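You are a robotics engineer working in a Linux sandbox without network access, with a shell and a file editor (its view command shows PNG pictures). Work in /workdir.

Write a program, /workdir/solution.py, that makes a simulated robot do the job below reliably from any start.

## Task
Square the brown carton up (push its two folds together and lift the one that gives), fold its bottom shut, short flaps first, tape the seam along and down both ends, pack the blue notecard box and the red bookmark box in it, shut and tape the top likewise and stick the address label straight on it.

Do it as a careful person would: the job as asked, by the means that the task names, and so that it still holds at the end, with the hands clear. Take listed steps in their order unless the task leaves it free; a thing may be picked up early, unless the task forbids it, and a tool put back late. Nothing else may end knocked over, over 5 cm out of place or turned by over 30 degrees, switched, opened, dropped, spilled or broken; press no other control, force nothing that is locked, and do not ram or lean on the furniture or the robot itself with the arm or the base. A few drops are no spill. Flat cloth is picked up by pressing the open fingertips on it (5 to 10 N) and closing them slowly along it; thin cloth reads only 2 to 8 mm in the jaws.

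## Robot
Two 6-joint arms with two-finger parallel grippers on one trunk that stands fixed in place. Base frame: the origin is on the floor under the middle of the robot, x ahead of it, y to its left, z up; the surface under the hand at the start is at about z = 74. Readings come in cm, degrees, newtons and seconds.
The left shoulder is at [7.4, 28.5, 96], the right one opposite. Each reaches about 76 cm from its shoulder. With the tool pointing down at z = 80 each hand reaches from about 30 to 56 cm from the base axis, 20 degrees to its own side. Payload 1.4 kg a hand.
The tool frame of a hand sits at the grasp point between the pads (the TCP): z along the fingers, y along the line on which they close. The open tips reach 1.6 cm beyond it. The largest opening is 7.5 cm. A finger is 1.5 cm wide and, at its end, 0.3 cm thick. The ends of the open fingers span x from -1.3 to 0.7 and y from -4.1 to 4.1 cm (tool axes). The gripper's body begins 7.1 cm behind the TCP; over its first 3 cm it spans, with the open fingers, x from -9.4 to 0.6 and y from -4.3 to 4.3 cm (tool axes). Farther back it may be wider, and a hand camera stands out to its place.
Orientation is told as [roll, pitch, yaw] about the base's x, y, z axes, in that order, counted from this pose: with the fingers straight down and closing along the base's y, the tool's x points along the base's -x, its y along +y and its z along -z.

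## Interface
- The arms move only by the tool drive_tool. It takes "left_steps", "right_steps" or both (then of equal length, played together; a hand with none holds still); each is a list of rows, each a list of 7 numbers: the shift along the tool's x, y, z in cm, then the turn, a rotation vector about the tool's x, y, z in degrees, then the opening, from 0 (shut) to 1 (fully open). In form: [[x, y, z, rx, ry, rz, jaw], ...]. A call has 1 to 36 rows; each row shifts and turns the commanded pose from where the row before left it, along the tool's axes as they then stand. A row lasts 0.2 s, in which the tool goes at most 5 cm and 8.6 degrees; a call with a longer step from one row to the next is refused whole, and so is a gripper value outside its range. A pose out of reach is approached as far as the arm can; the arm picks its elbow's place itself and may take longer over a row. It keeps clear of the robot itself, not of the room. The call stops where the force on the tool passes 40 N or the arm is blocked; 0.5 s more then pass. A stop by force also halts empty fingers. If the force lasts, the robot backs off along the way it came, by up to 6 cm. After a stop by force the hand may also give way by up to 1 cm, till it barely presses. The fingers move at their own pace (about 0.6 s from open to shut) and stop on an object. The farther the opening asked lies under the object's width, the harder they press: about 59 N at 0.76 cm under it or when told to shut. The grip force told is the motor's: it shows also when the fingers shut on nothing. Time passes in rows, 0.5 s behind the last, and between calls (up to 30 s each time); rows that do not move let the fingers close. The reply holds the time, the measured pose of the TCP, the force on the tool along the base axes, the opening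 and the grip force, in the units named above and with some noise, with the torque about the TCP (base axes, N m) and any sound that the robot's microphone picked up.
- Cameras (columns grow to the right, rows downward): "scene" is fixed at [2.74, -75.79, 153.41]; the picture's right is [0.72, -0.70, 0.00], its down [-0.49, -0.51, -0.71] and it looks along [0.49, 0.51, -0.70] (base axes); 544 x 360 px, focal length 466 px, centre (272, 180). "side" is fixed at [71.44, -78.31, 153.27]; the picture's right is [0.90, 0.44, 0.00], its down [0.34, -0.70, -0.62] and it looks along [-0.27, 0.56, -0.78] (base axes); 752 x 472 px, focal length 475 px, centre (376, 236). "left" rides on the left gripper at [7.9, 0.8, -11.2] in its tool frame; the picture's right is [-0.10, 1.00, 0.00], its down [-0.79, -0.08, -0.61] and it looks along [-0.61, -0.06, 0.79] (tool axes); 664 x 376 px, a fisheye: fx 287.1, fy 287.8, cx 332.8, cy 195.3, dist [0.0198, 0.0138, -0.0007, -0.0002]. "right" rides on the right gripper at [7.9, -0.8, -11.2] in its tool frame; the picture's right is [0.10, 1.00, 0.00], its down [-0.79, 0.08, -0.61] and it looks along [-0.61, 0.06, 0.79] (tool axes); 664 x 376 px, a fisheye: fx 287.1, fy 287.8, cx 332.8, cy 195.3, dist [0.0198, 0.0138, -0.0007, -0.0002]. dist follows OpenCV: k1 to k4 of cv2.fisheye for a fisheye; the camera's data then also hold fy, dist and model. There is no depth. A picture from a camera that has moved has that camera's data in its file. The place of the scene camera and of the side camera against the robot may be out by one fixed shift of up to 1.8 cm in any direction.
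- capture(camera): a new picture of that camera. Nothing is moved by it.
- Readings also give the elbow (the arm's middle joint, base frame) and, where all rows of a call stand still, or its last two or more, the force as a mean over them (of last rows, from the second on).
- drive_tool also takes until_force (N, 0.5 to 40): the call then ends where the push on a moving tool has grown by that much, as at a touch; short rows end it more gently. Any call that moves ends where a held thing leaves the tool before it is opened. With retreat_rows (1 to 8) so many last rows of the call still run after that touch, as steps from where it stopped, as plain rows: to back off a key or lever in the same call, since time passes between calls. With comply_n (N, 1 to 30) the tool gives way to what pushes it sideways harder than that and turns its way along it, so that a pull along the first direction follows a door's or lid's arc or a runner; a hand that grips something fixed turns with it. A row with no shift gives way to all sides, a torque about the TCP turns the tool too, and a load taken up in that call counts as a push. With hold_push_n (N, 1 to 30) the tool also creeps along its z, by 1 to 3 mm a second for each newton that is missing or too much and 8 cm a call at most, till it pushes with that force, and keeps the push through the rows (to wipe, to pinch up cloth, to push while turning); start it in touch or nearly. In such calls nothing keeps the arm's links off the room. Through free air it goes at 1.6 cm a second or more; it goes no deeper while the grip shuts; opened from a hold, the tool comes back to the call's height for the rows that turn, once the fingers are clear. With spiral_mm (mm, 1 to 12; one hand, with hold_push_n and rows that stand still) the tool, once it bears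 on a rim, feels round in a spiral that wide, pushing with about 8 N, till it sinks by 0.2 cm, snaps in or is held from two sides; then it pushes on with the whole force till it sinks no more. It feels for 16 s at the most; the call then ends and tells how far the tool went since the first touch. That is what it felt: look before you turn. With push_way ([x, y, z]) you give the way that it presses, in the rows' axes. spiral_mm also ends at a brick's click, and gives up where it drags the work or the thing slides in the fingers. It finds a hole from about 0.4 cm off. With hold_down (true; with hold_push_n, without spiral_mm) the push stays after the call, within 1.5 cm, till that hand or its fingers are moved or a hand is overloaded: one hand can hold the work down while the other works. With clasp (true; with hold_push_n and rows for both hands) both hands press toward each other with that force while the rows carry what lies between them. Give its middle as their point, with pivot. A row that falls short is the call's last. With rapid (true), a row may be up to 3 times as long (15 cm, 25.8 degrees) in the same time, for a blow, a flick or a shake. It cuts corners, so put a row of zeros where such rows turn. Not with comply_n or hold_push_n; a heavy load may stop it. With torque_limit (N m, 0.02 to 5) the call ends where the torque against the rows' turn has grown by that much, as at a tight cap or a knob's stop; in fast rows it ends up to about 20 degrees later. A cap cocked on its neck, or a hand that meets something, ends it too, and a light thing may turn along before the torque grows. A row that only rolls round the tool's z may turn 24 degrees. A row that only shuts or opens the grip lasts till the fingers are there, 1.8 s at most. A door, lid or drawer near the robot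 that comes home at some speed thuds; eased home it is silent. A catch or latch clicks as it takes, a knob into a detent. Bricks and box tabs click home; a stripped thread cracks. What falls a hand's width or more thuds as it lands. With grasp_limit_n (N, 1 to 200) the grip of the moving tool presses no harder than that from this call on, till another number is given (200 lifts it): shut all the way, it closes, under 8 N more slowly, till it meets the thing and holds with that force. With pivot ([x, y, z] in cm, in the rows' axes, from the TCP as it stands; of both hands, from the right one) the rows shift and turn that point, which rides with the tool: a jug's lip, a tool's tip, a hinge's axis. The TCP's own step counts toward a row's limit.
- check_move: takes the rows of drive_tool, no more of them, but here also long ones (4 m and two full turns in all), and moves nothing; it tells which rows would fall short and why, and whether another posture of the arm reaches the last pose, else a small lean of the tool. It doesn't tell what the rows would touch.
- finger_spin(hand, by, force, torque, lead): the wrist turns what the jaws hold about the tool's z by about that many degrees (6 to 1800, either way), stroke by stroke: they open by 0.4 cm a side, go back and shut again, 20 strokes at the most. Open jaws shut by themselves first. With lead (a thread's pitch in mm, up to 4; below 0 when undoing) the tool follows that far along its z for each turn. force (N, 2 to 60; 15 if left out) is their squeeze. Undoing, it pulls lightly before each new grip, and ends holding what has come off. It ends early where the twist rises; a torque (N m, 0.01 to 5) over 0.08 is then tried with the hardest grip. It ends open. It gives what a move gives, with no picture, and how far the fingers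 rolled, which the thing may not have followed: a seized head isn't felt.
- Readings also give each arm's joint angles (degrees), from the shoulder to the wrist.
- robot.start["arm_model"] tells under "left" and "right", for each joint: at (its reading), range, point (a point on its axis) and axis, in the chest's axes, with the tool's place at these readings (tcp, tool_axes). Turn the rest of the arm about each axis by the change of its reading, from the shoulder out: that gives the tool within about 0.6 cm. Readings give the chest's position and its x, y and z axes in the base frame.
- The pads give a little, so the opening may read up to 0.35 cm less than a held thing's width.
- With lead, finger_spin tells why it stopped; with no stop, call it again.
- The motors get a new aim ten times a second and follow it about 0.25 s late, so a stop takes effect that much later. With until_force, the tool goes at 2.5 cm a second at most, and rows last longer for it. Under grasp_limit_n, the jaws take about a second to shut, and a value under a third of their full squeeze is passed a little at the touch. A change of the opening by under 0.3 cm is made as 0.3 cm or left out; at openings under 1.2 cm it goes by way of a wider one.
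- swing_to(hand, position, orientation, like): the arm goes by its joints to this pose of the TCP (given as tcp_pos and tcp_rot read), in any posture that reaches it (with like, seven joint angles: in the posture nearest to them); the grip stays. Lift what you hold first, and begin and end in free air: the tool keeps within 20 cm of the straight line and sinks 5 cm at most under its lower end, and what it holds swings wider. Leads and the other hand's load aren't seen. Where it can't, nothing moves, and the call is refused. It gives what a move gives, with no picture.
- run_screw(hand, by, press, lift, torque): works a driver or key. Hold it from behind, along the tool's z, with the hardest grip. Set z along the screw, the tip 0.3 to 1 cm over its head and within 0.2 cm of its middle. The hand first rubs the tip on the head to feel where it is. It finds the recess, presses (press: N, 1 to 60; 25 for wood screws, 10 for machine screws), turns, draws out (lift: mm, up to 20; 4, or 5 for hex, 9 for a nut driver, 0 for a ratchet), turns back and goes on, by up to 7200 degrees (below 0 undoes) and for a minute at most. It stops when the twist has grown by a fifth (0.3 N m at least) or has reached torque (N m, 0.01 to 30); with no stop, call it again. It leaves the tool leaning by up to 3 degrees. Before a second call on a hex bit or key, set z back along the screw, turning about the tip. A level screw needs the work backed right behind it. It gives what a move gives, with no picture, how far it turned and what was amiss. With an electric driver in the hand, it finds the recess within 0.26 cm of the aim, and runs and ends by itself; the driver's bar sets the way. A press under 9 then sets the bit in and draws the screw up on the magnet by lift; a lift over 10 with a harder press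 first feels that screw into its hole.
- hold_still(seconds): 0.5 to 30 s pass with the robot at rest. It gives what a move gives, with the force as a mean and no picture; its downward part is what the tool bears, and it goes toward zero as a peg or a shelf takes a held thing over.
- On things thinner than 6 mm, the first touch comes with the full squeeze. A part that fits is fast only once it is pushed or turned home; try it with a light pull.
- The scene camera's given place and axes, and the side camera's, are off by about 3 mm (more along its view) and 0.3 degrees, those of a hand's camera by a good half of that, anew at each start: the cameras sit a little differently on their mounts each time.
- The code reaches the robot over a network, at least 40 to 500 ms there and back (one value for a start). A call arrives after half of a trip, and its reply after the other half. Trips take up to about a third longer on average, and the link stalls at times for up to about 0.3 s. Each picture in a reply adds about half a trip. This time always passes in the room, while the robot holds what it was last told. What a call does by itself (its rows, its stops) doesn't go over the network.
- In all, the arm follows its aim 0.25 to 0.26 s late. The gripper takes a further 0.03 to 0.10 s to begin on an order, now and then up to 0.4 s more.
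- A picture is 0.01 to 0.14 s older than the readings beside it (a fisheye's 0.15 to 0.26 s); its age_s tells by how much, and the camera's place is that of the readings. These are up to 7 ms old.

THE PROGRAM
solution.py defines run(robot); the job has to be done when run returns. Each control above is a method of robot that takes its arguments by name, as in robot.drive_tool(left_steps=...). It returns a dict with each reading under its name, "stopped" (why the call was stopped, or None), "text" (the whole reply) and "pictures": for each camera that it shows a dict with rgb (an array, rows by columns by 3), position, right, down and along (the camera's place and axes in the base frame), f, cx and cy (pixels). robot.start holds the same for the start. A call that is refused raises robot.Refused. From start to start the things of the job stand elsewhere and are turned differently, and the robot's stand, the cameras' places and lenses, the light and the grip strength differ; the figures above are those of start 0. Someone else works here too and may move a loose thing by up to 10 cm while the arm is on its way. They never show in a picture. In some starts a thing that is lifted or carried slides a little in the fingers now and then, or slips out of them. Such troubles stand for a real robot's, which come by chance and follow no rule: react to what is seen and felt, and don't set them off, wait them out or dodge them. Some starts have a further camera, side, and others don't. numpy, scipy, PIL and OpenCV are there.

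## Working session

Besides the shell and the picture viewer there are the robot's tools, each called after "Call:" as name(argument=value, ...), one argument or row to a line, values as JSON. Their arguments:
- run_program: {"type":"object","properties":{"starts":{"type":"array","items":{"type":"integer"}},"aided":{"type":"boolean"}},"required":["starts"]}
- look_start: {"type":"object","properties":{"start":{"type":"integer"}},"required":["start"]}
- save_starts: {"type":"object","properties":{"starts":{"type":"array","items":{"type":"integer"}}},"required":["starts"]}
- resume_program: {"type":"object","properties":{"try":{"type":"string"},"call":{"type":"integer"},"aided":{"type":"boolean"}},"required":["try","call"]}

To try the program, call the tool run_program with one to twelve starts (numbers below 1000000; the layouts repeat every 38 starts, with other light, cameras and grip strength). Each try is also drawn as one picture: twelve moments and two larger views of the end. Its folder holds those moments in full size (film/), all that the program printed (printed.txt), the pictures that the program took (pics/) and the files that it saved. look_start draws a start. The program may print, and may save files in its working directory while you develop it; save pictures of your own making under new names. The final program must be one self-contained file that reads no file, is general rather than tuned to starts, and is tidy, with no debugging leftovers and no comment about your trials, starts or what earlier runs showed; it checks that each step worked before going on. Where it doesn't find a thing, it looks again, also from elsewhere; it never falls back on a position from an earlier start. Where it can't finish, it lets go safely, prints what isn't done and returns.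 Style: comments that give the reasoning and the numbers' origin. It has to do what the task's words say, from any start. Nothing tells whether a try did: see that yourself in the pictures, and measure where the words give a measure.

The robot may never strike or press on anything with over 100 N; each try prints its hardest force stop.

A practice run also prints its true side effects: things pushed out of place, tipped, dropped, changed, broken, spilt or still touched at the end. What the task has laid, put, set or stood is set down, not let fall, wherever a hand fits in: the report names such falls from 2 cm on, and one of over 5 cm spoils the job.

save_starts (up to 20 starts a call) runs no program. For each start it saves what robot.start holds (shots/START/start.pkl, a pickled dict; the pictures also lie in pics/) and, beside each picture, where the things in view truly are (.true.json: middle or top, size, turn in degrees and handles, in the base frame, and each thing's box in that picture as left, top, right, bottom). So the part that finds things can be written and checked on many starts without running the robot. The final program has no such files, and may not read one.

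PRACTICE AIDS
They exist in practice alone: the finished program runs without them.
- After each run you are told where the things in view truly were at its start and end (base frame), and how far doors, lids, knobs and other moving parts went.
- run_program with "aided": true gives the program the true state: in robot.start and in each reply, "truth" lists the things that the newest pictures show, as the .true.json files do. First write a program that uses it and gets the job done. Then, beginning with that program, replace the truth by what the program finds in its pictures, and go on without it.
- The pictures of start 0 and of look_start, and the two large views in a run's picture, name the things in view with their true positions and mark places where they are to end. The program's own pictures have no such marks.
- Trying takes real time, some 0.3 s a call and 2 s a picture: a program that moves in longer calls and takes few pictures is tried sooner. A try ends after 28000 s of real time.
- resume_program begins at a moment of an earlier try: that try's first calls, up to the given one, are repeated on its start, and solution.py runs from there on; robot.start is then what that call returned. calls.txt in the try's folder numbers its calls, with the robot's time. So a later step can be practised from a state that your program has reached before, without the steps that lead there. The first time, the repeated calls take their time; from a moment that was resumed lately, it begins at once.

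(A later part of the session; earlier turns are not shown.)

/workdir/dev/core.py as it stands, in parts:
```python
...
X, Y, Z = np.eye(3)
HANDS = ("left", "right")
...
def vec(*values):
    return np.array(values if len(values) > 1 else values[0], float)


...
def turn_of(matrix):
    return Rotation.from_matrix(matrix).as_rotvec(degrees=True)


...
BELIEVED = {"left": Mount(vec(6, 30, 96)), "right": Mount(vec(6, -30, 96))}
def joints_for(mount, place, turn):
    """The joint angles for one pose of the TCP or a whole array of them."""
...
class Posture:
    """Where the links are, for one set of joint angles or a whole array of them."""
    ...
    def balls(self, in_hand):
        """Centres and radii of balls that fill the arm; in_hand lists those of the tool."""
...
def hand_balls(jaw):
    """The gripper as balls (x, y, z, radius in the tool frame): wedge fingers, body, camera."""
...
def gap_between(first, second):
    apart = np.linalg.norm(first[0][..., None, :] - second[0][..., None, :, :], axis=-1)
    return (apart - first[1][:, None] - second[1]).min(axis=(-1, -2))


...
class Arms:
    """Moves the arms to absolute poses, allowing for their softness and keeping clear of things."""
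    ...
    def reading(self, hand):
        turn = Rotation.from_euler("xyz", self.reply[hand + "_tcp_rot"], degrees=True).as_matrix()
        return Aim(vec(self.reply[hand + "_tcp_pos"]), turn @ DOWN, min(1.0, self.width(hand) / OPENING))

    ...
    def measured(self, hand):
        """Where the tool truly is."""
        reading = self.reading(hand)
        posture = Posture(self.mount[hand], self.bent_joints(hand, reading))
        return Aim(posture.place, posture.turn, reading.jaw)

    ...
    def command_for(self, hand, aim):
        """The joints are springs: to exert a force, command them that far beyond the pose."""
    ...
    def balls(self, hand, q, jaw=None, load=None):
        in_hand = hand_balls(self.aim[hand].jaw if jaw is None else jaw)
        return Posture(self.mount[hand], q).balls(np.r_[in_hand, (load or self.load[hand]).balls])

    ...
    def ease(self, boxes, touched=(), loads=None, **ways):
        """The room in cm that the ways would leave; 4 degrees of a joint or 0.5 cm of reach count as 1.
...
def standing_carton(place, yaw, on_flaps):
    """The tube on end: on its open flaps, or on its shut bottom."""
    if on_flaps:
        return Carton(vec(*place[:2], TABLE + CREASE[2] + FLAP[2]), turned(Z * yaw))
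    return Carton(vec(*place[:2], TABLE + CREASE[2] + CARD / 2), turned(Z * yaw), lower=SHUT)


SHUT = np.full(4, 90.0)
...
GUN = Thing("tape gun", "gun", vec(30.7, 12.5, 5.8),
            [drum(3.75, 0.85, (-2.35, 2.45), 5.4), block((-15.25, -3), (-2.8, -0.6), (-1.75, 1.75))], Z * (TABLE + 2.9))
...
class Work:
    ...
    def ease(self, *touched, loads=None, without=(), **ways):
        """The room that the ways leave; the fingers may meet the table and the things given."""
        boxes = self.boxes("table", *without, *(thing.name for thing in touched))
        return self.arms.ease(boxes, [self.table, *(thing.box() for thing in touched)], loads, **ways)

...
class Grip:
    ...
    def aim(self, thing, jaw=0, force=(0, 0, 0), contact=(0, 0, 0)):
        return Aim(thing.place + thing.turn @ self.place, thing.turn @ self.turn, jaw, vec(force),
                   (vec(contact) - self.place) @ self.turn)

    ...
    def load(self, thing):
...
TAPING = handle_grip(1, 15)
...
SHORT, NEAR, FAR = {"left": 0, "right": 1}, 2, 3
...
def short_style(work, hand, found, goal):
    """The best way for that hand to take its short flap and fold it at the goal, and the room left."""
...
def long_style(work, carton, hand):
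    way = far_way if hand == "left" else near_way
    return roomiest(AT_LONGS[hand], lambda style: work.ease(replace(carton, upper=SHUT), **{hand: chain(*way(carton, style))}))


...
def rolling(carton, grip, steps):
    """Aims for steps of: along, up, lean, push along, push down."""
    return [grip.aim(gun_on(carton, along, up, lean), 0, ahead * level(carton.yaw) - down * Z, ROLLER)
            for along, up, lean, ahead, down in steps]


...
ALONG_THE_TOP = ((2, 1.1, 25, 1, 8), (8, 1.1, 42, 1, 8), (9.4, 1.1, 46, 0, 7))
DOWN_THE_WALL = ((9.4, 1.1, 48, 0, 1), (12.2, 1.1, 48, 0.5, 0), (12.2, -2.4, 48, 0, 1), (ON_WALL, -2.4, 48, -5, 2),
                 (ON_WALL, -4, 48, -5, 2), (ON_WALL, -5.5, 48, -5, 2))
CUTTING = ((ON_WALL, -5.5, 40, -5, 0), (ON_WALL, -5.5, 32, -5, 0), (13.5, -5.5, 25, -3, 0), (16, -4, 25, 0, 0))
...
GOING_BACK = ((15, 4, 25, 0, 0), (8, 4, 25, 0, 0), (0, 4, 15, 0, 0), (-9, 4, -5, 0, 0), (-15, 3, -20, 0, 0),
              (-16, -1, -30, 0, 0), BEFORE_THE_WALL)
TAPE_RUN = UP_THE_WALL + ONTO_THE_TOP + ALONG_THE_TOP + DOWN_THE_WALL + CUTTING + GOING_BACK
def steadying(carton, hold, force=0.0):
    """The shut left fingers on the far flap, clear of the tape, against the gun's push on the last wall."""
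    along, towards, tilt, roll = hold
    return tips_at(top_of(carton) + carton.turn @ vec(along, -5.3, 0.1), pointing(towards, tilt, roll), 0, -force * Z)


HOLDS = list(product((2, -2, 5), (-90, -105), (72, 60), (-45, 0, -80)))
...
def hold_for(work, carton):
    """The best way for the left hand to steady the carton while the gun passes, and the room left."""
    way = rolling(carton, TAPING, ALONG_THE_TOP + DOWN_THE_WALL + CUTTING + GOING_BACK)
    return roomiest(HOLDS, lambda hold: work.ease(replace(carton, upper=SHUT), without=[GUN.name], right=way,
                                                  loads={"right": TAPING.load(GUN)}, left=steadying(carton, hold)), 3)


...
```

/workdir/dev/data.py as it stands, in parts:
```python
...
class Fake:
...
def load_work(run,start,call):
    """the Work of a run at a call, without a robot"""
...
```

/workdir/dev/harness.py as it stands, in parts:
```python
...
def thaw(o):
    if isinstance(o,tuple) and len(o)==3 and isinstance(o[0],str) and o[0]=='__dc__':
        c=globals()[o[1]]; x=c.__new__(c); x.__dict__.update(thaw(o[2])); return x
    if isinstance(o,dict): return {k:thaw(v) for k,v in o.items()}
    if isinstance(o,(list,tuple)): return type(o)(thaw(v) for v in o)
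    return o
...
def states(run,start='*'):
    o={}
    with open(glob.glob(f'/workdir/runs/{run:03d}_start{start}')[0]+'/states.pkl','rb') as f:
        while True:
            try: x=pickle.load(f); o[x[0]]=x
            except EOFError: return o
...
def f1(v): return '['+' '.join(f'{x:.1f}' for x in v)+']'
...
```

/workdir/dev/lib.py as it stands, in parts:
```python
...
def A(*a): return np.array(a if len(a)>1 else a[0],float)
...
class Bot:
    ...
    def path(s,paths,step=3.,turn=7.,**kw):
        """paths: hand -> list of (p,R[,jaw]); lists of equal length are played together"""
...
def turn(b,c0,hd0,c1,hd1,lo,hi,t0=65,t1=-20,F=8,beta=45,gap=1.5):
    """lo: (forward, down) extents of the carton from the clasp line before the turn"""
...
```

```bash
cd /workdir && cat > /tmp/a.py <<'E'
import sys; sys.path.insert(0,'/workdir/dev')
import core; G=dict(vars(core)); exec(open('/workdir/dev/harness.py').read(),G); globals().update({k:v for k,v in G.items() if k[:2]!='__'})
from data import Fake
a=sys.argv[1:]; X=states(int(a[0]),a[1]); A=Arms(Fake(0))
for n in range(int(a[2]),int(a[3])+1):
    if n in X:
        A.__dict__.update(thaw(X[n][4])[1]); A.reply=X[n][1]
        print(n,' '.join(f"{h[0]} r-c{f1(A.reading(h).place-A.command[h].place)} {f1(turn_of(A.reading(h).turn@A.command[h].turn.T))} F{f1(A.aim[h].force)}" for h in HANDS), [k for k in A.reply if 'reach' in k], A.reply.get('stopped'))
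E
python3 /tmp/a.py 87 2 214 262; sed -n 216,230p runs/087_start2/calls.txt | cut -c1-250; grep -n "#22[0-9]\|#23[0-9]\|#21[0-9]" runs/087_start2/log.txt | cut -c1-200
```

```text
214 l r-c[0.4 -1.6 8.8] [-11.8 -2.2 -3.8] F[0.3 -0.4 -13.0] r r-c[1.0 0.2 2.8] [2.2 -5.2 -0.6] F[-0.6 0.8 -8.0] [] None
215 l r-c[0.4 -1.6 8.8] [-11.8 -2.2 -3.8] F[0.3 -0.4 -13.0] r r-c[0.6 -0.6 1.2] [-2.2 -2.9 -1.5] F[-0.6 0.8 -8.0] [] None
216 l r-c[0.5 -1.6 8.8] [-12.2 -2.4 -3.6] F[0.0 0.0 -13.0] r r-c[0.5 -0.5 0.4] [-2.9 -1.8 -0.7] F[0.0 0.0 -7.0] [] None
217 l r-c[0.5 -1.6 8.8] [-12.2 -2.4 -3.6] F[0.0 0.0 -13.0] r r-c[-0.1 0.2 -1.9] [-1.7 2.3 0.7] F[0.0 0.0 -1.0] [] None
218 l r-c[0.4 -1.6 8.8] [-12.2 -2.2 -3.7] F[0.1 -0.2 -13.0] r r-c[1.0 -1.0 -2.3] [-2.1 2.4 1.1] F[-0.3 0.4 0.0] ['right hand out of reach, approached as far as the arm can'] None
219 l r-c[0.6 -1.3 8.2] [-11.7 -1.8 -2.6] F[0.0 0.0 -13.0] r r-c[0.1 0.1 0.4] [0.5 -0.3 -0.2] F[0.0 0.0 -1.0] [] None
220 l r-c[1.1 -1.6 8.2] [-12.0 -3.2 -2.0] F[-1.5 2.0 -13.0] r r-c[-0.8 2.7 1.7] [9.5 0.7 4.0] F[3.0 -4.0 -2.0] [] None
221 l r-c[1.1 -1.6 8.2] [-12.0 -3.2 -2.0] F[-1.5 2.0 -13.0] r r-c[-0.7 2.7 3.4] [10.9 -0.6 4.2] F[3.0 -4.0 -2.0] [] None
222 l r-c[1.2 -1.6 8.2] [-12.0 -3.2 -2.0] F[-1.5 2.0 -13.0] r r-c[-0.9 2.8 2.3] [11.8 0.6 4.6] F[3.0 -4.0 -2.0] [] None
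223 l r-c[1.2 -1.6 8.2] [-12.0 -3.2 -2.0] F[-1.5 2.0 -13.0] r r-c[-1.1 3.1 0.7] [11.0 2.2 4.4] F[3.0 -4.0 0.0] [] None
224 l r-c[1.2 -1.5 8.2] [-12.0 -3.3 -1.9] F[-1.5 2.0 -13.0] r r-c[-1.4 3.1 0.7] [10.6 2.7 4.3] F[3.0 -4.0 0.0] [] None
225 l r-c[1.0 -1.4 8.2] [-12.0 -2.4 -2.1] F[-0.9 1.2 -13.0] r r-c[-0.7 1.1 0.1] [3.3 1.6 1.4] F[1.8 -2.4 0.0] [] None
226 l r-c[0.6 -1.2 8.2] [-12.0 -1.5 -2.6] F[0.0 0.0 -13.0] r r-c[-0.2 -0.4 -0.6] [-2.1 0.2 -0.5] F[0.0 0.0 0.0] [] None
227 l r-c[-0.7 -0.7 -2.9] [3.3 1.4 0.9] F[0.0 0.0 0.0] r r-c[-0.4 -0.9 -0.2] [1.1 0.6 -3.0] F[0.0 0.0 0.0] [] None
228 l r-c[-0.7 -0.7 -2.9] [3.5 1.4 1.0] F[0.0 0.0 0.0] r r-c[-1.1 0.1 -1.4] [-0.4 1.9 -0.7] F[0.0 0.0 0.0] [] None
229 l r-c[-0.7 -0.7 -2.9] [3.5 1.4 1.0] F[0.0 0.0 0.0] r r-c[-1.3 0.4 -1.4] [0.4 1.9 -0.9] F[0.0 0.0 0.0] [] None
230 l r-c[-0.7 -0.7 -2.9] [3.5 1.4 1.0] F[0.0 0.0 0.0] r r-c[-1.3 0.4 -1.4] [0.5 1.9 -0.9] F[0.0 0.0 0.0] [] None
231 l r-c[-0.7 -0.7 -2.9] [3.5 1.4 1.0] F[0.0 0.0 0.0] r r-c[-1.3 0.4 -1.4] [0.5 1.9 -0.9] F[0.0 0.0 0.0] [] None
232 l r-c[-0.7 -0.7 -2.9] [3.5 1.4 1.0] F[0.0 0.0 0.0] r r-c[-1.3 0.4 -1.4] [0.5 1.9 -0.9] F[0.0 0.0 0.0] [] None
233 l r-c[-0.7 -0.7 -2.9] [3.5 1.4 1.0] F[0.0 0.0 0.0] r r-c[-1.3 0.4 -1.4] [0.5 1.9 -0.9] F[0.0 0.0 0.0] [] None
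234 l r-c[-0.7 -0.7 -2.9] [3.5 1.4 1.0] F[0.0 0.0 0.0] r r-c[-1.3 0.4 -1.4] [0.5 1.9 -0.9] F[0.0 0.0 0.0] [] None
235 l r-c[-0.7 -0.6 -2.9] [3.5 1.4 1.0] F[0.0 0.0 0.0] r r-c[-1.2 0.4 -1.0] [-0.3 2.3 -1.0] F[0.0 0.0 0.0] [] None
236 l r-c[-0.7 -0.6 -2.9] [3.5 1.4 1.1] F[0.0 0.0 0.0] r r-c[-0.5 0.5 -0.2] [0.7 -0.5 -1.0] F[0.0 0.0 0.0] [] None
237 l r-c[-0.7 -0.6 -2.9] [3.5 1.4 1.1] F[0.0 0.0 0.0] r r-c[-0.3 0.6 -0.0] [1.1 -1.3 -0.9] F[0.0 0.0 0.0] [] None
238 l r-c[-0.7 -0.6 -2.9] [3.6 1.4 1.1] F[0.0 0.0 0.0] r r-c[-0.4 0.5 -0.0] [1.8 -1.7 -1.2] F[0.0 0.0 0.0] [] None
239 l r-c[-0.2 -1.9 -6.6] [12.1 2.6 3.6] F[0.0 0.0 0.0] r r-c[-0.4 0.5 0.0] [1.8 -1.8 -1.3] F[0.0 0.0 0.0] [] None
240 l r-c[-0.3 -2.0 -6.6] [12.1 2.6 3.6] F[0.0 0.0 0.0] r r-c[-0.4 0.5 0.0] [1.8 -1.8 -1.3] F[0.0 0.0 0.0] [] None
241 l r-c[-0.3 -2.0 -6.6] [12.1 2.6 3.6] F[0.0 0.0 0.0] r r-c[-0.4 0.5 0.0] [1.8 -1.8 -1.3] F[0.0 0.0 0.0] [] None
242 l r-c[-0.3 -2.0 -6.6] [12.1 2.6 3.6] F[0.0 0.0 0.0] r r-c[-0.0 -0.1 1.3] [2.0 -2.4 -1.2] F[0.0 0.0 0.0] [] None
243 l r-c[-0.3 -2.0 -6.6] [12.1 2.6 3.6] F[0.0 0.0 0.0] r r-c[-0.0 -0.1 1.3] [2.0 -2.4 -1.2] F[0.0 0.0 0.0] [] None
244 l r-c[-0.3 -2.0 -6.6] [12.1 2.6 3.6] F[0.0 0.0 0.0] r r-c[-0.0 -0.1 1.3] [2.0 -2.4 -1.2] F[0.0 0.0 0.0] [] None
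245 l r-c[-0.3 -2.0 -6.6] [12.1 2.6 3.6] F[0.0 0.0 0.0] r r-c[-0.0 -0.0 1.3] [2.1 -2.3 -1.2] F[0.0 0.0 0.0] [] None
246 l r-c[-0.3 -2.0 -6.6] [12.1 2.6 3.6] F[0.0 0.0 0.0] r r-c[-0.0 -0.0 1.3] [2.1 -2.3 -1.2] F[0.0 0.0 0.0] [] None
247 l r-c[-0.3 -2.0 -6.6] [12.1 2.6 3.6] F[0.0 0.0 0.0] r r-c[-0.0 -0.0 1.3] [2.1 -2.3 -1.2] F[0.0 0.0 0.0] [] None
248 l r-c[-0.7 -1.1 -6.2] [12.3 2.5 3.9] F[0.0 0.0 0.0] r r-c[-0.0 -0.0 1.3] [2.1 -2.3 -1.2] F[0.0 0.0 0.0] [] None
249 l r-c[-0.8 -1.1 -6.2] [12.3 2.5 3.9] F[0.0 0.0 0.0] r r-c[-0.0 -0.0 1.3] [2.1 -2.3 -1.2] F[0.0 0.0 0.0] [] None
250 l r-c[-0.8 -1.1 -6.2] [12.3 2.5 3.9] F[0.0 0.0 0.0] r r-c[-0.0 -0.0 1.3] [2.1 -2.3 -1.2] F[0.0 0.0 0.0] [] None
251 l r-c[-0.8 -1.1 -6.2] [12.3 2.5 3.9] F[0.0 0.0 0.0] r r-c[-0.1 -0.1 1.7] [1.3 -2.3 -1.3] F[0.0 0.0 0.0] [] None
252 l r-c[-0.7 -1.1 -6.2] [12.3 2.5 3.9] F[0.0 0.0 0.0] r r-c[-0.1 -0.1 1.7] [1.3 -2.3 -1.2] F[0.0 0.0 0.0] [] None
253 l r-c[-0.7 -1.1 -6.2] [12.3 2.5 3.9] F[0.0 0.0 0.0] r r-c[-0.1 -0.1 1.7] [1.3 -2.3 -1.2] F[0.0 0.0 0.0] [] None
254 l r-c[-0.7 -1.1 -6.2] [12.3 2.5 3.9] F[0.0 0.0 0.0] r r-c[-0.1 -0.1 1.7] [1.3 -2.3 -1.2] F[0.0 0.0 0.0] [] None
255 l r-c[-0.7 -1.1 -6.2] [12.3 2.5 3.9] F[0.0 0.0 0.0] r r-c[-0.1 -0.1 1.7] [1.3 -2.3 -1.2] F[0.0 0.0 0.0] [] None
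256 l r-c[-0.7 -1.1 -6.2] [12.3 2.5 3.9] F[0.0 0.0 0.0] r r-c[-0.1 -0.1 1.7] [1.3 -2.3 -1.2] F[0.0 0.0 0.0] [] None
257 l r-c[-0.7 -1.1 -6.2] [12.3 2.5 3.9] F[0.0 0.0 0.0] r r-c[0.4 0.2 2.1] [2.4 -2.0 -1.6] F[0.0 0.0 0.0] [] None
258 l r-c[-0.4 -3.0 -2.0] [2.0 -0.7 1.7] F[0.0 0.0 0.0] r r-c[1.0 -0.0 2.0] [1.8 -4.1 -1.2] F[0.0 0.0 0.0] [] None
259 l r-c[-0.4 -0.8 -6.7] [10.3 1.9 3.5] F[5.1 -6.1 0.0] r r-c[0.4 0.2 1.5] [1.4 -2.4 -1.1] F[-5.1 6.1 0.0] [] None
260 l r-c[-0.8 -1.0 -3.8] [6.9 0.8 1.8] F[0.7 -8.0 0.0] r r-c[0.6 0.3 1.5] [1.9 -2.4 -1.0] F[-0.7 8.0 0.0] [] None
261 l r-c[-0.1 -1.7 -1.5] [3.1 -2.2 1.3] F[0.0 0.0 0.0] r r-c[0.4 0.4 1.3] [1.7 -2.2 -1.2] F[0.0 0.0 0.0] [] None
262 l r-c[-3.3 -3.0 3.1] [12.0 2.4 3.7] F[0.0 0.0 0.0] r r-c[0.4 0.4 1.4] [1.7 -2.2 -1.2] F[0.0 0.0 0.0] [] None
216 445.9 s drive_tool
217 447.1 s drive_tool
218 448.2 s drive_tool
219 450.9 s drive_tool
220 452.4 s drive_tool
221 453.4 s drive_tool
222 454.5 s drive_tool
223 456.0 s drive_tool
224 457.4 s drive_tool
225 458.9 s drive_tool
226 460.8 s drive_tool
227 468.7 s drive_tool
228 476.6 s drive_tool
229 478.2 s drive_tool
230 479.4 s hold_still
16:   #210 HEARD rip, rip
17:   #214 HEARD rip, rip
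18:   #215 HEARD rip, rip
19:   #216 HEARD rip
20:   #218 SHORT right hand out of reach, approached as far as the arm can row 2 (row 2: the arm would meet the other arm; short by 0.7 cm and 0.0 degrees)
21:   #222 HEARD rip
22:   #223 HEARD snap
```

```bash
cd /workdir && grep -h "SHORT\|STOP" runs/08[67]_start*/log.txt | cut -c1-220; ls runs/087_start6; cat > /tmp/b.py <<'E'
import sys; sys.path.insert(0,'/workdir/dev')
import core; G=dict(vars(core)); exec(open('/workdir/dev/harness.py').read(),G); globals().update({k:v for k,v in G.items() if k[:2]!='__'})
from data import Fake
a=sys.argv[1:]; X=states(int(a[0]),a[1]); A=Arms(Fake(0))
o=[]
for n in range(int(a[2]),int(a[3])+1):
    if n in X:
        A.__dict__.update(thaw(X[n][4])[1]); A.reply=X[n][1]
        def B(h,aim,mount): return Posture(mount,joints_for(mount,aim.place,aim.turn)).balls(hand_balls(0))
        def g(b1,b2):
            d=np.linalg.norm(b1[0][:,None]-b2[0],axis=-1)-b1[1][:,None]-b2[1]; i,j=np.unravel_index(d.argmin(),d.shape); return f'{d.min():.1f}({i},{j})'
        o.append(f"{n}: cmd {g(*[B(h,A.command[h],BELIEVED[h]) for h in HANDS])} aim {g(*[B(h,A.aim[h],A.mount[h]) for h in HANDS])}"+(' SHORT' if any('reach' in k for k in A.reply) else '')+(' STOP' if A.reply.get('stopped') else ''))
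print(' | '.join(o))
E
python3 /tmp/b.py 87 2 214 227;  python3 /tmp/b.py 87 17 240 251; python3 /tmp/b.py 87 6 230 240; python3 /tmp/b.py 87 5 236 250
```

```text
   #112 STOP stopped in row 5 (right hand): the force on the tool passed its limit at 40 N (the readings are from after the stop); the commanded pose is now the measured one
   #306 STOP stopped in row 34 (right hand): the held thing left the tool; the commanded pose is now the measured one
   #164 SHORT left hand out of reach, approached as far as the arm can row 26 (row 26: the arm would meet the other arm; short by 2.7 cm and 2.0 degrees)
   #165 SHORT left hand out of reach, approached as far as the arm can row 1 (row 1: the arm would meet the other arm; short by 4.3 cm and 5.0 degrees)
   #166 SHORT left hand out of reach, approached as far as the arm can row 1 (row 1: the arm would meet the other arm; short by 4.4 cm and 5.0 degrees)
   #168 SHORT left hand out of reach, approached as far as the arm can row 1 (row 1: the arm would meet the other arm; short by 1.1 cm and 0.0 degrees)
   #170 SHORT right hand out of reach, approached as far as the arm can row 5 (row 5: the arm would meet the other arm; short by 0.3 cm and 0.0 degrees)
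   #171 SHORT left hand out of reach, approached as far as the arm can row 22 (row 22: the arm would meet the robot's body; short by 1.3 cm and 1.0 degrees)
   #175 SHORT left hand out of reach, approached as far as the arm can row 25 (row 25: the arm would meet the other arm; short by 0.5 cm and 0.0 degrees)
   #176 SHORT left hand out of reach, approached as far as the arm can row 1 (row 1: the arm would meet the other arm; short by 4.5 cm and 6.0 degrees)
   #177 SHORT left hand out of reach, approached as far as the arm can row 1 (row 1: the arm would meet the other arm; short by 4.4 cm and 6.0 degrees)
   #179 SHORT left hand out of reach, approached as far as the arm can row 2 (row 2: the arm would meet the other arm; short by 1.3 cm and 0.0 degrees)
   #181 SHORT right hand out of reach, approached as far as the arm can row 4 (row 4: the arm would meet the other arm; short by 1.0 cm and 0.0 degrees)
   #182 SHORT left hand out of reach, approached as far as the arm can row 1 (row 1: the arm would meet the other arm; short by 3.2 cm and 3.0 degrees)
   #183 SHORT left hand out of reach, approached as far as the arm can row 1 (row 1: the arm would meet the other arm; short by 3.3 cm and 3.0 degrees)
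   #184 SHORT left hand out of reach, approached as far as the arm can row 1 (row 1: the arm would meet the other arm; short by 3.2 cm and 3.0 degrees)
   #188 SHORT right hand out of reach, approached as far as the arm can row 5 (row 5: the arm would meet the other arm; short by 1.3 cm and 0.0 degrees)
   #189 SHORT left hand out of reach, approached as far as the arm can row 25 (row 25: the arm would meet the robot's body; short by 1.7 cm and 2.0 degrees)
   #289 STOP stopped in row 7 (right hand): the held thing left the tool; the commanded pose is now the measured one
   #211 STOP stopped in row 19 (right hand): the held thing left the tool; the commanded pose is now the measured one
   #69 STOP stopped in row 6 (right hand): the held thing left the tool; the commanded pose is now the measured one
   #192 SHORT left hand out of reach, approached as far as the arm can row 26 (row 26: the arm would meet the other arm; short by 2.7 cm and 2.0 degrees)
   #193 SHORT left hand out of reach, approached as far as the arm can row 1 (row 1: the arm would meet the other arm; short by 3.2 cm and 2.0 degrees)
   #194 SHORT left hand out of reach, approached as far as the arm can row 1 (row 1: the arm would meet the other arm; short by 3.5 cm and 2.0 degrees)
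   #196 SHORT left hand out of reach, approached as far as the arm can row 5 (row 5: the arm would meet the other arm; short by 1.2 cm and 0.0 degrees)
   #198 SHORT right hand out of reach, approached as far as the arm can row 6 (row 6: the arm would meet the other arm; short by 0.9 cm and 0.0 degrees)
   #199 SHORT left hand out of reach, approached as far as the arm can row 1 (row 1: the arm would meet the other arm; short by 3.3 cm and 2.0 degrees)
   #200 SHORT left hand out of reach, approached as far as the arm can row 1 (row 1: the arm would meet the other arm; short by 3.4 cm and 2.0 degrees)
   #201 SHORT left hand out of reach, approached as far as the arm can row 1 (row 1: the arm would meet the other arm; short by 3.5 cm and 2.0 degrees)
   #248 SHORT right hand out of reach, approached as far as the arm can row 2 (row 2: the arm would meet the other arm; short by 0.5 cm and 0.0 degrees)
   #292 SHORT left hand out of reach, approached as far as the arm can row 21 (row 21: joint 4 at its end (1 is at the shoulder); short by 0.4 cm and 0.0 degrees)
   #218 SHORT right hand out of reach, approached as far as the arm can row 2 (row 2: the arm would meet the other arm; short by 0.7 cm and 0.0 degrees)
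   #263 SHORT left hand out of reach, approached as far as the arm can row 1 (row 1: joint 4 at its end (1 is at the shoulder); short by 0.6 cm and 1.0 degrees)
   #246 STOP stopped in row 7 (right hand): the held thing left the tool; the commanded pose is now the measured one
   #235 SHORT right hand out of reach, approached as far as the arm can row 2 (row 2: the arm would meet the other arm; short by 0.5 cm and 1.0 degrees)
   #236 SHORT right hand out of reach, approached as far as the arm can row 1 (row 1: the arm would meet the other arm; short by 0.4 cm and 0.0 degrees)
   #237 STOP stopped in row 4 (left hand): the arm was blocked (arm near the other arm); the commanded pose is now the measured one
   #244 SHORT right hand out of reach, approached as far as the arm can row 6 (row 6: the arm would meet the other arm; short by 0.5 cm and 1.0 degrees)
   #278 STOP stopped in row 22 (left hand): the arm was blocked (hand on something outside); the commanded pose is now the measured one
   #335 STOP stopped in row 5 (right hand): the held thing left the tool; the commanded pose is now the measured one
   #513 STOP stopped in row 20 (right hand): the held thing left the tool; the commanded pose is now the measured one
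   #721 STOP stopped in row 9 (right hand): the held thing left the tool; the commanded pose is now the measured one
   #113 STOP stopped in row 5 (left hand): the force on the tool passed its limit at 40 N (the readings are from after the stop); the commanded pose is now the measured one
calls.txt
film
film.png
log.txt
pics
printed.txt
solution.py
states.pkl
views
214: cmd 13.0(7,30) aim 13.9(7,30) | 215: cmd 7.1(5,30) aim 8.7(5,30) | 216: cmd 6.4(5,30) aim 7.7(5,30) | 217: cmd 6.4(5,30) aim 7.6(5,30) | 218: cmd 5.2(4,30) aim 5.9(3,30) SHORT | 219: cmd 5.2(3,30) aim 6.3(3,30) | 220: cmd 7.1(2,19) aim 6.6(3,30) | 221: cmd 6.8(2,19) aim 7.1(3,33) | 222: cmd 6.6(2,19) aim 7.5(3,33) | 223: cmd 8.0(3,19) aim 8.2(3,33) | 224: cmd 9.3(6,30) aim 9.5(6,24) | 225: cmd 8.4(6,30) aim 9.3(6,30) | 226: cmd 6.2(5,30) aim 8.3(5,30) | 227: cmd 29.4(24,30) aim 30.3(24,30)
240: cmd 10.3(10,23) aim 8.5(10,23) | 241: cmd 9.0(18,23) aim 11.3(18,23) | 242: cmd 8.7(18,30) aim 11.7(18,30) | 243: cmd 16.7(18,30) aim 14.1(18,30) | 244: cmd 11.9(7,30) aim 13.0(8,30) | 245: cmd 6.7(6,30) aim 8.7(6,30) | 246: cmd 6.2(5,30) aim 8.4(6,24) | 247: cmd 5.8(5,30) aim 8.4(3,33) | 248: cmd 5.2(5,30) aim 6.7(3,30) SHORT | 249: cmd 5.4(3,30) aim 7.5(3,33) | 250: cmd 7.1(2,19) aim 7.7(3,33) | 251: cmd 6.8(2,19) aim 8.2(2,19)
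230: cmd 9.5(18,30) aim 11.9(18,30) | 231: cmd 17.5(11,30) aim 14.3(18,30) | 232: cmd 11.6(7,30) aim 13.0(8,30) | 233: cmd 5.9(5,30) aim 8.2(6,30) | 234: cmd 5.3(5,30) aim 7.8(6,24) | 235: cmd 5.1(5,30) aim 7.8(5,24) SHORT | 236: cmd 4.3(4,30) aim 6.2(3,30) SHORT | 237: cmd 4.3(3,30) aim 6.8(3,33) STOP | 238: cmd 6.8(3,33) aim 7.0(3,33) | 239: cmd 6.6(2,19) aim 7.4(3,33) | 240: cmd 6.5(2,19) aim 7.5(2,19)
236: cmd 6.5(4,30) aim 7.0(3,30) | 237: cmd 6.4(3,30) aim 7.6(3,30) | 238: cmd 9.0(3,33) aim 7.9(3,30) | 239: cmd 9.0(2,19) aim 8.3(3,33) | 240: cmd 8.8(2,19) aim 8.8(3,33) | 241: cmd 9.7(6,30) aim 9.4(3,33) | 242: cmd 10.1(6,30) aim 10.2(6,24) | 243: cmd 9.2(6,30) aim 10.0(6,30) | 244: cmd 7.3(5,30) aim 9.2(6,24) | 245: cmd 29.9(30,30) aim 30.2(30,30) | 246: cmd 39.8(24,0) aim 40.2(24,0) | 247: cmd 40.4(24,0) aim 40.8(24,0) | 248: cmd 40.4(24,0) aim 40.8(24,0) | 249: cmd 40.4(24,0) aim 40.8(24,0) | 250: cmd 40.4(24,0) aim 40.8(24,0)
```

```bash
cd /workdir && cat > /tmp/b.py <<'E'
import sys; sys.path.insert(0,'/workdir/dev')
import core; G=dict(vars(core)); exec(open('/workdir/dev/harness.py').read(),G); globals().update({k:v for k,v in G.items() if k[:2]!='__'})
from data import Fake
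A=Arms(Fake(0)); ok={}; bad=[]
for run,s in [(r,s) for r in(86,87) for s in(2,5,6,8,17,33)]:
  X=states(run,s); dirty=False
  for n in sorted(X):
        A.__dict__.update(thaw(X[n][4])[1]); A.reply=X[n][1]
        def B(h,aim,mount): return Posture(mount,joints_for(mount,aim.place,aim.turn)).balls(hand_balls(aim.jaw))
        b1,b2=[B(h,A.command[h],BELIEVED[h]) for h in HANDS]
        d=np.linalg.norm(b1[0][:,None]-b2[0],axis=-1)-b1[1][:,None]-b2[1]; i,j=np.unravel_index(d.argmin(),d.shape)
        sh=[A.reply[k] for k in A.reply if 'reach' in k]
        if sh:
            if not dirty: bad.append((run,s,n,round(d.min(),1),i,j,sh[0][-60:]))
            dirty=True
        elif not dirty and d.min()<7: ok[(i,j)]=min(ok.get((i,j),99),round(d.min(),1))
print({(int(a),int(b)):float(v) for (a,b),v in sorted(ok.items())})
for b in bad: print(*b)
E
python3 /tmp/b.py
```

```text
{(2, 19): 6.0, (3, 30): 6.4, (3, 33): 6.5, (4, 30): 6.5, (5, 30): 5.3, (6, 30): 6.7, (10, 6): 5.5, (10, 7): 6.3, (10, 8): 3.5, (10, 9): 3.3, (10, 19): 6.4, (17, 2): 5.6, (17, 3): 6.2, (17, 17): 5.9, (17, 19): 3.0, (18, 14): 2.8, (18, 18): 6.1, (18, 21): 3.4, (18, 23): 3.1, (19, 18): 5.7, (19, 19): 5.3, (22, 18): 4.8, (22, 19): 5.7, (24, 30): 4.6, (24, 31): 2.8, (24, 32): 3.9, (24, 33): 6.6, (24, 35): 6.5, (25, 18): 4.5, (25, 19): 5.7, (25, 30): 5.3, (25, 31): 4.7, (27, 19): 6.1, (30, 27): 5.3, (30, 30): 5.9, (30, 33): 4.5, (33, 18): 6.6, (33, 31): 6.8, (35, 19): 4.9}
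86 8 192 -1.1 27 31 m would meet the other arm; short by 2.7 cm and 2.0 degrees)
86 33 164 -2.4 10 14 m would meet the other arm; short by 2.7 cm and 2.0 degrees)
87 2 218 5.2 4 30 m would meet the other arm; short by 0.7 cm and 0.0 degrees)
87 6 235 5.1 5 30 m would meet the other arm; short by 0.5 cm and 1.0 degrees)
87 17 248 5.2 5 30 m would meet the other arm; short by 0.5 cm and 0.0 degrees)
```

```bash
cd /workdir && cat > /tmp/b.py <<'E'
import sys; sys.path.insert(0,'/workdir/dev')
import core; G=dict(vars(core)); exec(open('/workdir/dev/harness.py').read(),G); globals().update({k:v for k,v in G.items() if k[:2]!='__'})
from data import Fake
a=sys.argv[1:]; X=states(int(a[0]),a[1]); A=Arms(Fake(0))
o=[]
for n in range(int(a[2]),int(a[3])+1):
    if n in X:
        A.__dict__.update(thaw(X[n][4])[1]); A.reply=X[n][1]
        def B(h,aim,mount): return Posture(mount,joints_for(mount,aim.place,aim.turn)).balls(np.r_[hand_balls(0),A.load[h].balls])
        def g(b1,b2):
            d=np.linalg.norm(b1[0][:,None]-b2[0],axis=-1)-b1[1][:,None]-b2[1]; i,j=np.unravel_index(d.argmin(),d.shape); return f'{d.min():.1f}({i},{j})'
        o.append(f"{n}: cmd {g(*[B(h,A.command[h],BELIEVED[h]) for h in HANDS])} aim {g(*[B(h,A.aim[h],A.mount[h]) for h in HANDS])} meas {g(*[B(h,A.measured(h),A.mount[h]) for h in HANDS])}"+(' SHORT' if any('reach' in k for k in A.reply) else '')+(' STOP' if A.reply.get('stopped') else ''))
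print('\n'.join(o))
E
python3 /tmp/b.py 87 2 216 220;  python3 /tmp/b.py 87 17 246 249; python3 /tmp/b.py 87 6 233 238; python3 /tmp/b.py 87 5 234 238; ./lg 87:6 | grep -i "seen" | head -4;  ./lg 87:17 | grep -i "seen" | head -5; ./lg 87:5 | grep -i "seen" | head -5
```

```text
216: cmd 4.2(4,36) aim 5.3(4,36) meas 5.0(4,36)
217: cmd 4.7(4,36) aim 5.1(4,36) meas 4.8(4,36)
218: cmd 4.4(4,37) aim 4.6(3,37) meas 4.7(4,36) SHORT
219: cmd 3.5(3,37) aim 3.7(3,36) meas 4.2(3,36)
220: cmd 3.4(3,36) aim 3.7(3,36) meas 4.3(3,36)
246: cmd 4.1(4,36) aim 5.8(4,36) meas 5.8(3,36)
247: cmd 4.4(4,36) aim 5.4(3,36) meas 5.5(3,36)
248: cmd 4.1(4,37) aim 4.5(3,36) meas 4.8(3,36) SHORT
249: cmd 3.1(3,36) aim 4.0(3,36) meas 4.0(3,36)
233: cmd 4.6(4,36) aim 6.4(4,36) meas 6.5(4,36)
234: cmd 3.7(4,36) aim 5.0(4,36) meas 5.2(4,36)
235: cmd 4.1(4,37) aim 4.8(4,36) meas 5.1(4,36) SHORT
236: cmd 3.6(4,37) aim 3.9(3,36) meas 5.2(4,36) SHORT
237: cmd 2.7(3,37) aim 3.1(3,36) meas 4.9(3,36) STOP
238: cmd 2.9(3,36) aim 3.2(3,36) meas 4.2(3,36)
234: cmd 6.0(4,36) aim 6.1(4,36) meas 6.0(4,36)
235: cmd 6.5(4,37) aim 5.9(4,36) meas 5.7(4,36)
236: cmd 6.0(4,37) aim 5.4(3,37) meas 5.4(3,37)
237: cmd 5.2(3,37) aim 4.4(3,36) meas 4.4(3,36)
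238: cmd 5.3(3,36) aim 4.5(3,36) meas 4.4(3,36)
 #128 seen [42.9 -10.4 81.2] hd82 c76 [0 0 0 0] m0.83! | [43.0 -10.3 81.5] hd81 sh78 T:1,-0,0,0
 #144 seen [40.7 -14.8 86.2] hd128 c110 [0 0 0 0] m0.98 | [40.6 -14.8 86.1] hd128 sh70 B:0,-0,0,-7 T:0,-0,2,0
 #166 seen [41.1 -15.6 86.2] hd127 c92 [66 85 -2 -9] m0.96 | [41.0 -15.5 86.1] hd126 sh87 B:87,74,1,-10 T:0,0,1,2
 #196 seen [40.7 -15.1 86.2] hd127 c93 [84 86 48 48] m0.91 | [40.8 -15.2 86.1] hd126 sh88 B:88,88,48,48 T:0,0,1,2
 #139 seen [36.0 -16.2 81.2] hd71 c79 [0 0 0 0] m0.99 | [35.7 -16.3 81.5] hd71 sh78
 #156 seen [41.0 -13.7 86.2] hd129 c109 [0 0 0 0] m0.99 | [40.9 -14.0 86.1] hd128 sh70 B:0,0,0,-9 T:-0,0,2,0
 #178 seen [40.9 -14.1 86.2] hd129 c93 [87 76 -3 -9] m0.98 | [40.9 -14.3 86.1] hd128 sh87 B:87,77,1,-9 T:-0,0,0,1
 #208 seen [40.3 -13.8 86.2] hd129 c94 [84 87 47 50] m0.96 | [40.3 -14.0 86.1] hd128 sh87 B:89,89,49,49 T:-0,0,1,1
 #277 seen [39.5 -11.7 86.2] hd130 c93 [90 90 90 90] m1.00 | [39.5 -11.9 86.1] hd130 sh87 T:-0,0,-0,1
 #128 seen [38.5 -13.1 81.2] hd81 c76 [0 0 0 0] m0.99 | [38.4 -12.9 81.5] hd80 sh77 T:4,-0,0,-1
 #145 seen [41.4 -14.2 86.2] hd129 c110 [0 0 0 0] m0.99 | [41.3 -14.3 86.1] hd129 sh70 B:0,-0,1,-9 T:4,0,1,-1
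 #166 seen [41.5 -15.1 86.2] hd131 c93 [ 93 94 0 -11] m0.98 | [41.6 -15.0 86.1] hd129 sh87 B:86,76,1,-11 T:4,0,0,1
 #196 seen [41.0 -15.2 86.2] hd130 c92 [86 87 49 48] m0.94 | [41.0 -15.1 86.1] hd129 sh89 B:88,88,48,47 T:4,0,1,1
 #265 seen [40.7 -14.7 86.2] hd130 c92 [90 90 90 90] m0.99 | [40.8 -14.7 86.1] hd129 sh89 T:4,0,1,1
```

```bash
cd /workdir && cat > /tmp/c.py <<'E'
import sys; sys.path.insert(0,'/workdir/dev')
import core; G=dict(vars(core)); exec(open('/workdir/dev/harness.py').read(),G); globals().update({k:v for k,v in G.items() if k[:2]!='__'})
from data import *
for s,call in((2,178),(6,196)):
  W=load_work(87,s,call); A=W.arms; print('start',s,'edge',W.edge)
  A.load['right']=TAPING.load(GUN)
  def cb(h,way):
    c=[A.command_for(h,a) for a in way]; q=joints_for(BELIEVED[h],vec([a.place for a in c]),vec([a.turn for a in c])); return Posture(BELIEVED[h],q).balls(hand_balls(0))
  for spot in ((41,-14,128),(41,-18,128),(41,-22,128),(43,-18,128),(41,-14,134),(41,-18,134),(45,-14,128),(39,-18,128)):
    c=standing_carton(spot[:2],spot[2],True); way=rolling(c,TAPING,ALONG_THE_TOP+DOWN_THE_WALL+CUTTING+GOING_BACK)
    R=cb('right',way); o=[]
    for hold in HOLDS:
        e=W.ease(replace(c,upper=SHUT),without=[GUN.name],right=way,loads={'right':TAPING.load(GUN)},left=steadying(c,hold))
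        if e>1: o.append((round(float(gap_between(cb('left',[steadying(c,hold,13)]),R).min()),1),round(float(e),1),hold))
    print(spot,'run',round(W.ease(replace(c,upper=SHUT),without=[GUN.name],loads={'right':TAPING.load(GUN)},right=rolling(c,TAPING,TAPE_RUN)),1),'L',round(long_style(W,c,'left')[1],1),round(short_style(W,'left',c,c)[1],1),'R',round(long_style(W,c,'right')[1],1),round(short_style(W,'right',c,c)[1],1),'now',hold_for(W,c)[0],sorted(o)[::-1][:3])
E
python3 /tmp/c.py
```

```text
start 2 edge 24.000000000000014
(41, -14, 128) run 5.9 L 7.3 4.4 R 3.5 4.4 now (-2, -105, 72, -45) [(7.4, 3.0, (5, -105, 72, -80)), (7.0, 2.9, (5, -105, 72, -45)), (6.9, 2.9, (5, -90, 72, -80))]
(41, -18, 128) run 5.1 L 7.3 2.6 R 2.6 4.4 now (5, -105, 72, -80) [(8.5, 3.0, (5, -105, 72, -80)), (7.9, 2.9, (5, -90, 72, -80)), (7.7, 2.9, (5, -105, 72, -45))]
(41, -22, 128) run 2.3 L 7.3 -5.5 R 1.4 4.4 now (2, -90, 72, -80) [(9.5, 2.3, (5, -105, 72, -80)), (9.0, 2.3, (2, -105, 72, -80)), (8.8, 2.3, (5, -90, 72, -80))]
(43, -18, 128) run 4.6 L 7.3 2.3 R 2.0 4.2 now (5, -105, 72, -80) [(7.9, 3.0, (5, -105, 72, -80)), (7.6, 2.9, (5, -90, 72, -80)), (7.3, 2.9, (5, -105, 72, -45))]
(41, -14, 134) run 5.3 L 7.3 2.9 R 2.2 4.4 now (-2, -90, 72, -45) [(9.6, 3.1, (5, -105, 72, -80)), (9.1, 2.9, (5, -105, 72, -45)), (8.9, 3.0, (5, -105, 60, -80))]
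(41, -18, 134) run 1.2 L 7.3 3.3 R 1.6 4.1 now (2, -90, 72, -45) [(10.6, 1.2, (5, -105, 72, -80)), (10.0, 1.2, (5, -90, 72, -80)), (9.9, 1.2, (2, -105, 72, -80))]
(45, -14, 128) run 5.5 L 7.3 4.3 R 2.0 3.7 now (5, -105, 72, -80) [(6.3, 3.0, (5, -105, 72, -80)), (6.2, 2.9, (5, -90, 72, -80)), (5.9, 2.9, (5, -105, 72, -45))]
(39, -18, 128) run 4.9 L 7.3 2.7 R 2.1 4.4 now (-2, -105, 72, -45) [(9.1, 3.0, (5, -105, 72, -80)), (8.3, 2.9, (5, -90, 72, -80)), (8.2, 2.9, (5, -105, 72, -45))]
start 6 edge 28.00000000000003
(41, -14, 128) run 4.6 L 7.3 4.4 R 2.8 4.4 now (-2, -105, 72, -45) [(6.5, 3.0, (5, -105, 72, -80)), (6.3, 2.9, (5, -105, 72, -45)), (6.1, 2.9, (5, -90, 72, -80))]
(41, -18, 128) run 3.8 L 7.3 3.0 R 2.6 4.4 now (5, -105, 72, -80) [(7.6, 3.0, (5, -105, 72, -80)), (7.2, 2.9, (5, -90, 72, -80)), (7.1, 2.9, (5, -105, 72, -45))]
(41, -22, 128) run 2.5 L 7.3 -5.2 R 2.0 4.4 now (-2, -90, 72, -45) [(8.8, 2.5, (5, -105, 72, -80)), (8.3, 2.5, (5, -90, 72, -80)), (8.2, 2.4, (2, -105, 72, -80))]
(43, -18, 128) run 4.0 L 7.3 2.5 R 2.3 4.4 now (5, -105, 72, -80) [(7.1, 3.0, (5, -105, 72, -80)), (6.9, 2.9, (5, -90, 72, -80)), (6.6, 2.9, (5, -105, 72, -45))]
(41, -14, 134) run 4.0 L 7.3 3.4 R 2.2 4.4 now (-2, -90, 72, -45) [(8.7, 3.1, (5, -105, 72, -80)), (8.5, 2.9, (5, -105, 72, -45)), (8.3, 2.9, (5, -90, 72, -80))]
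(41, -18, 134) run 1.6 L 7.3 3.7 R 2.2 4.4 now (2, -90, 72, -45) [(9.8, 1.6, (5, -105, 72, -80)), (9.5, 1.6, (2, -105, 72, -80)), (9.4, 1.6, (5, -90, 72, -80))]
(45, -14, 128) run 5.0 L 7.3 4.4 R 3.1 4.4 now (5, -105, 72, -80) [(5.6, 3.0, (5, -105, 72, -80)), (5.5, 2.9, (5, -90, 72, -80)), (4.8, 2.9, (5, -105, 72, -45))]
(39, -18, 128) run 3.6 L 7.3 3.1 R 2.6 4.4 now (-2, -105, 72, -45) [(8.2, 3.0, (5, -105, 72, -80)), (7.6, 2.9, (5, -105, 72, -45)), (7.5, 2.9, (5, -90, 72, -80))]
```

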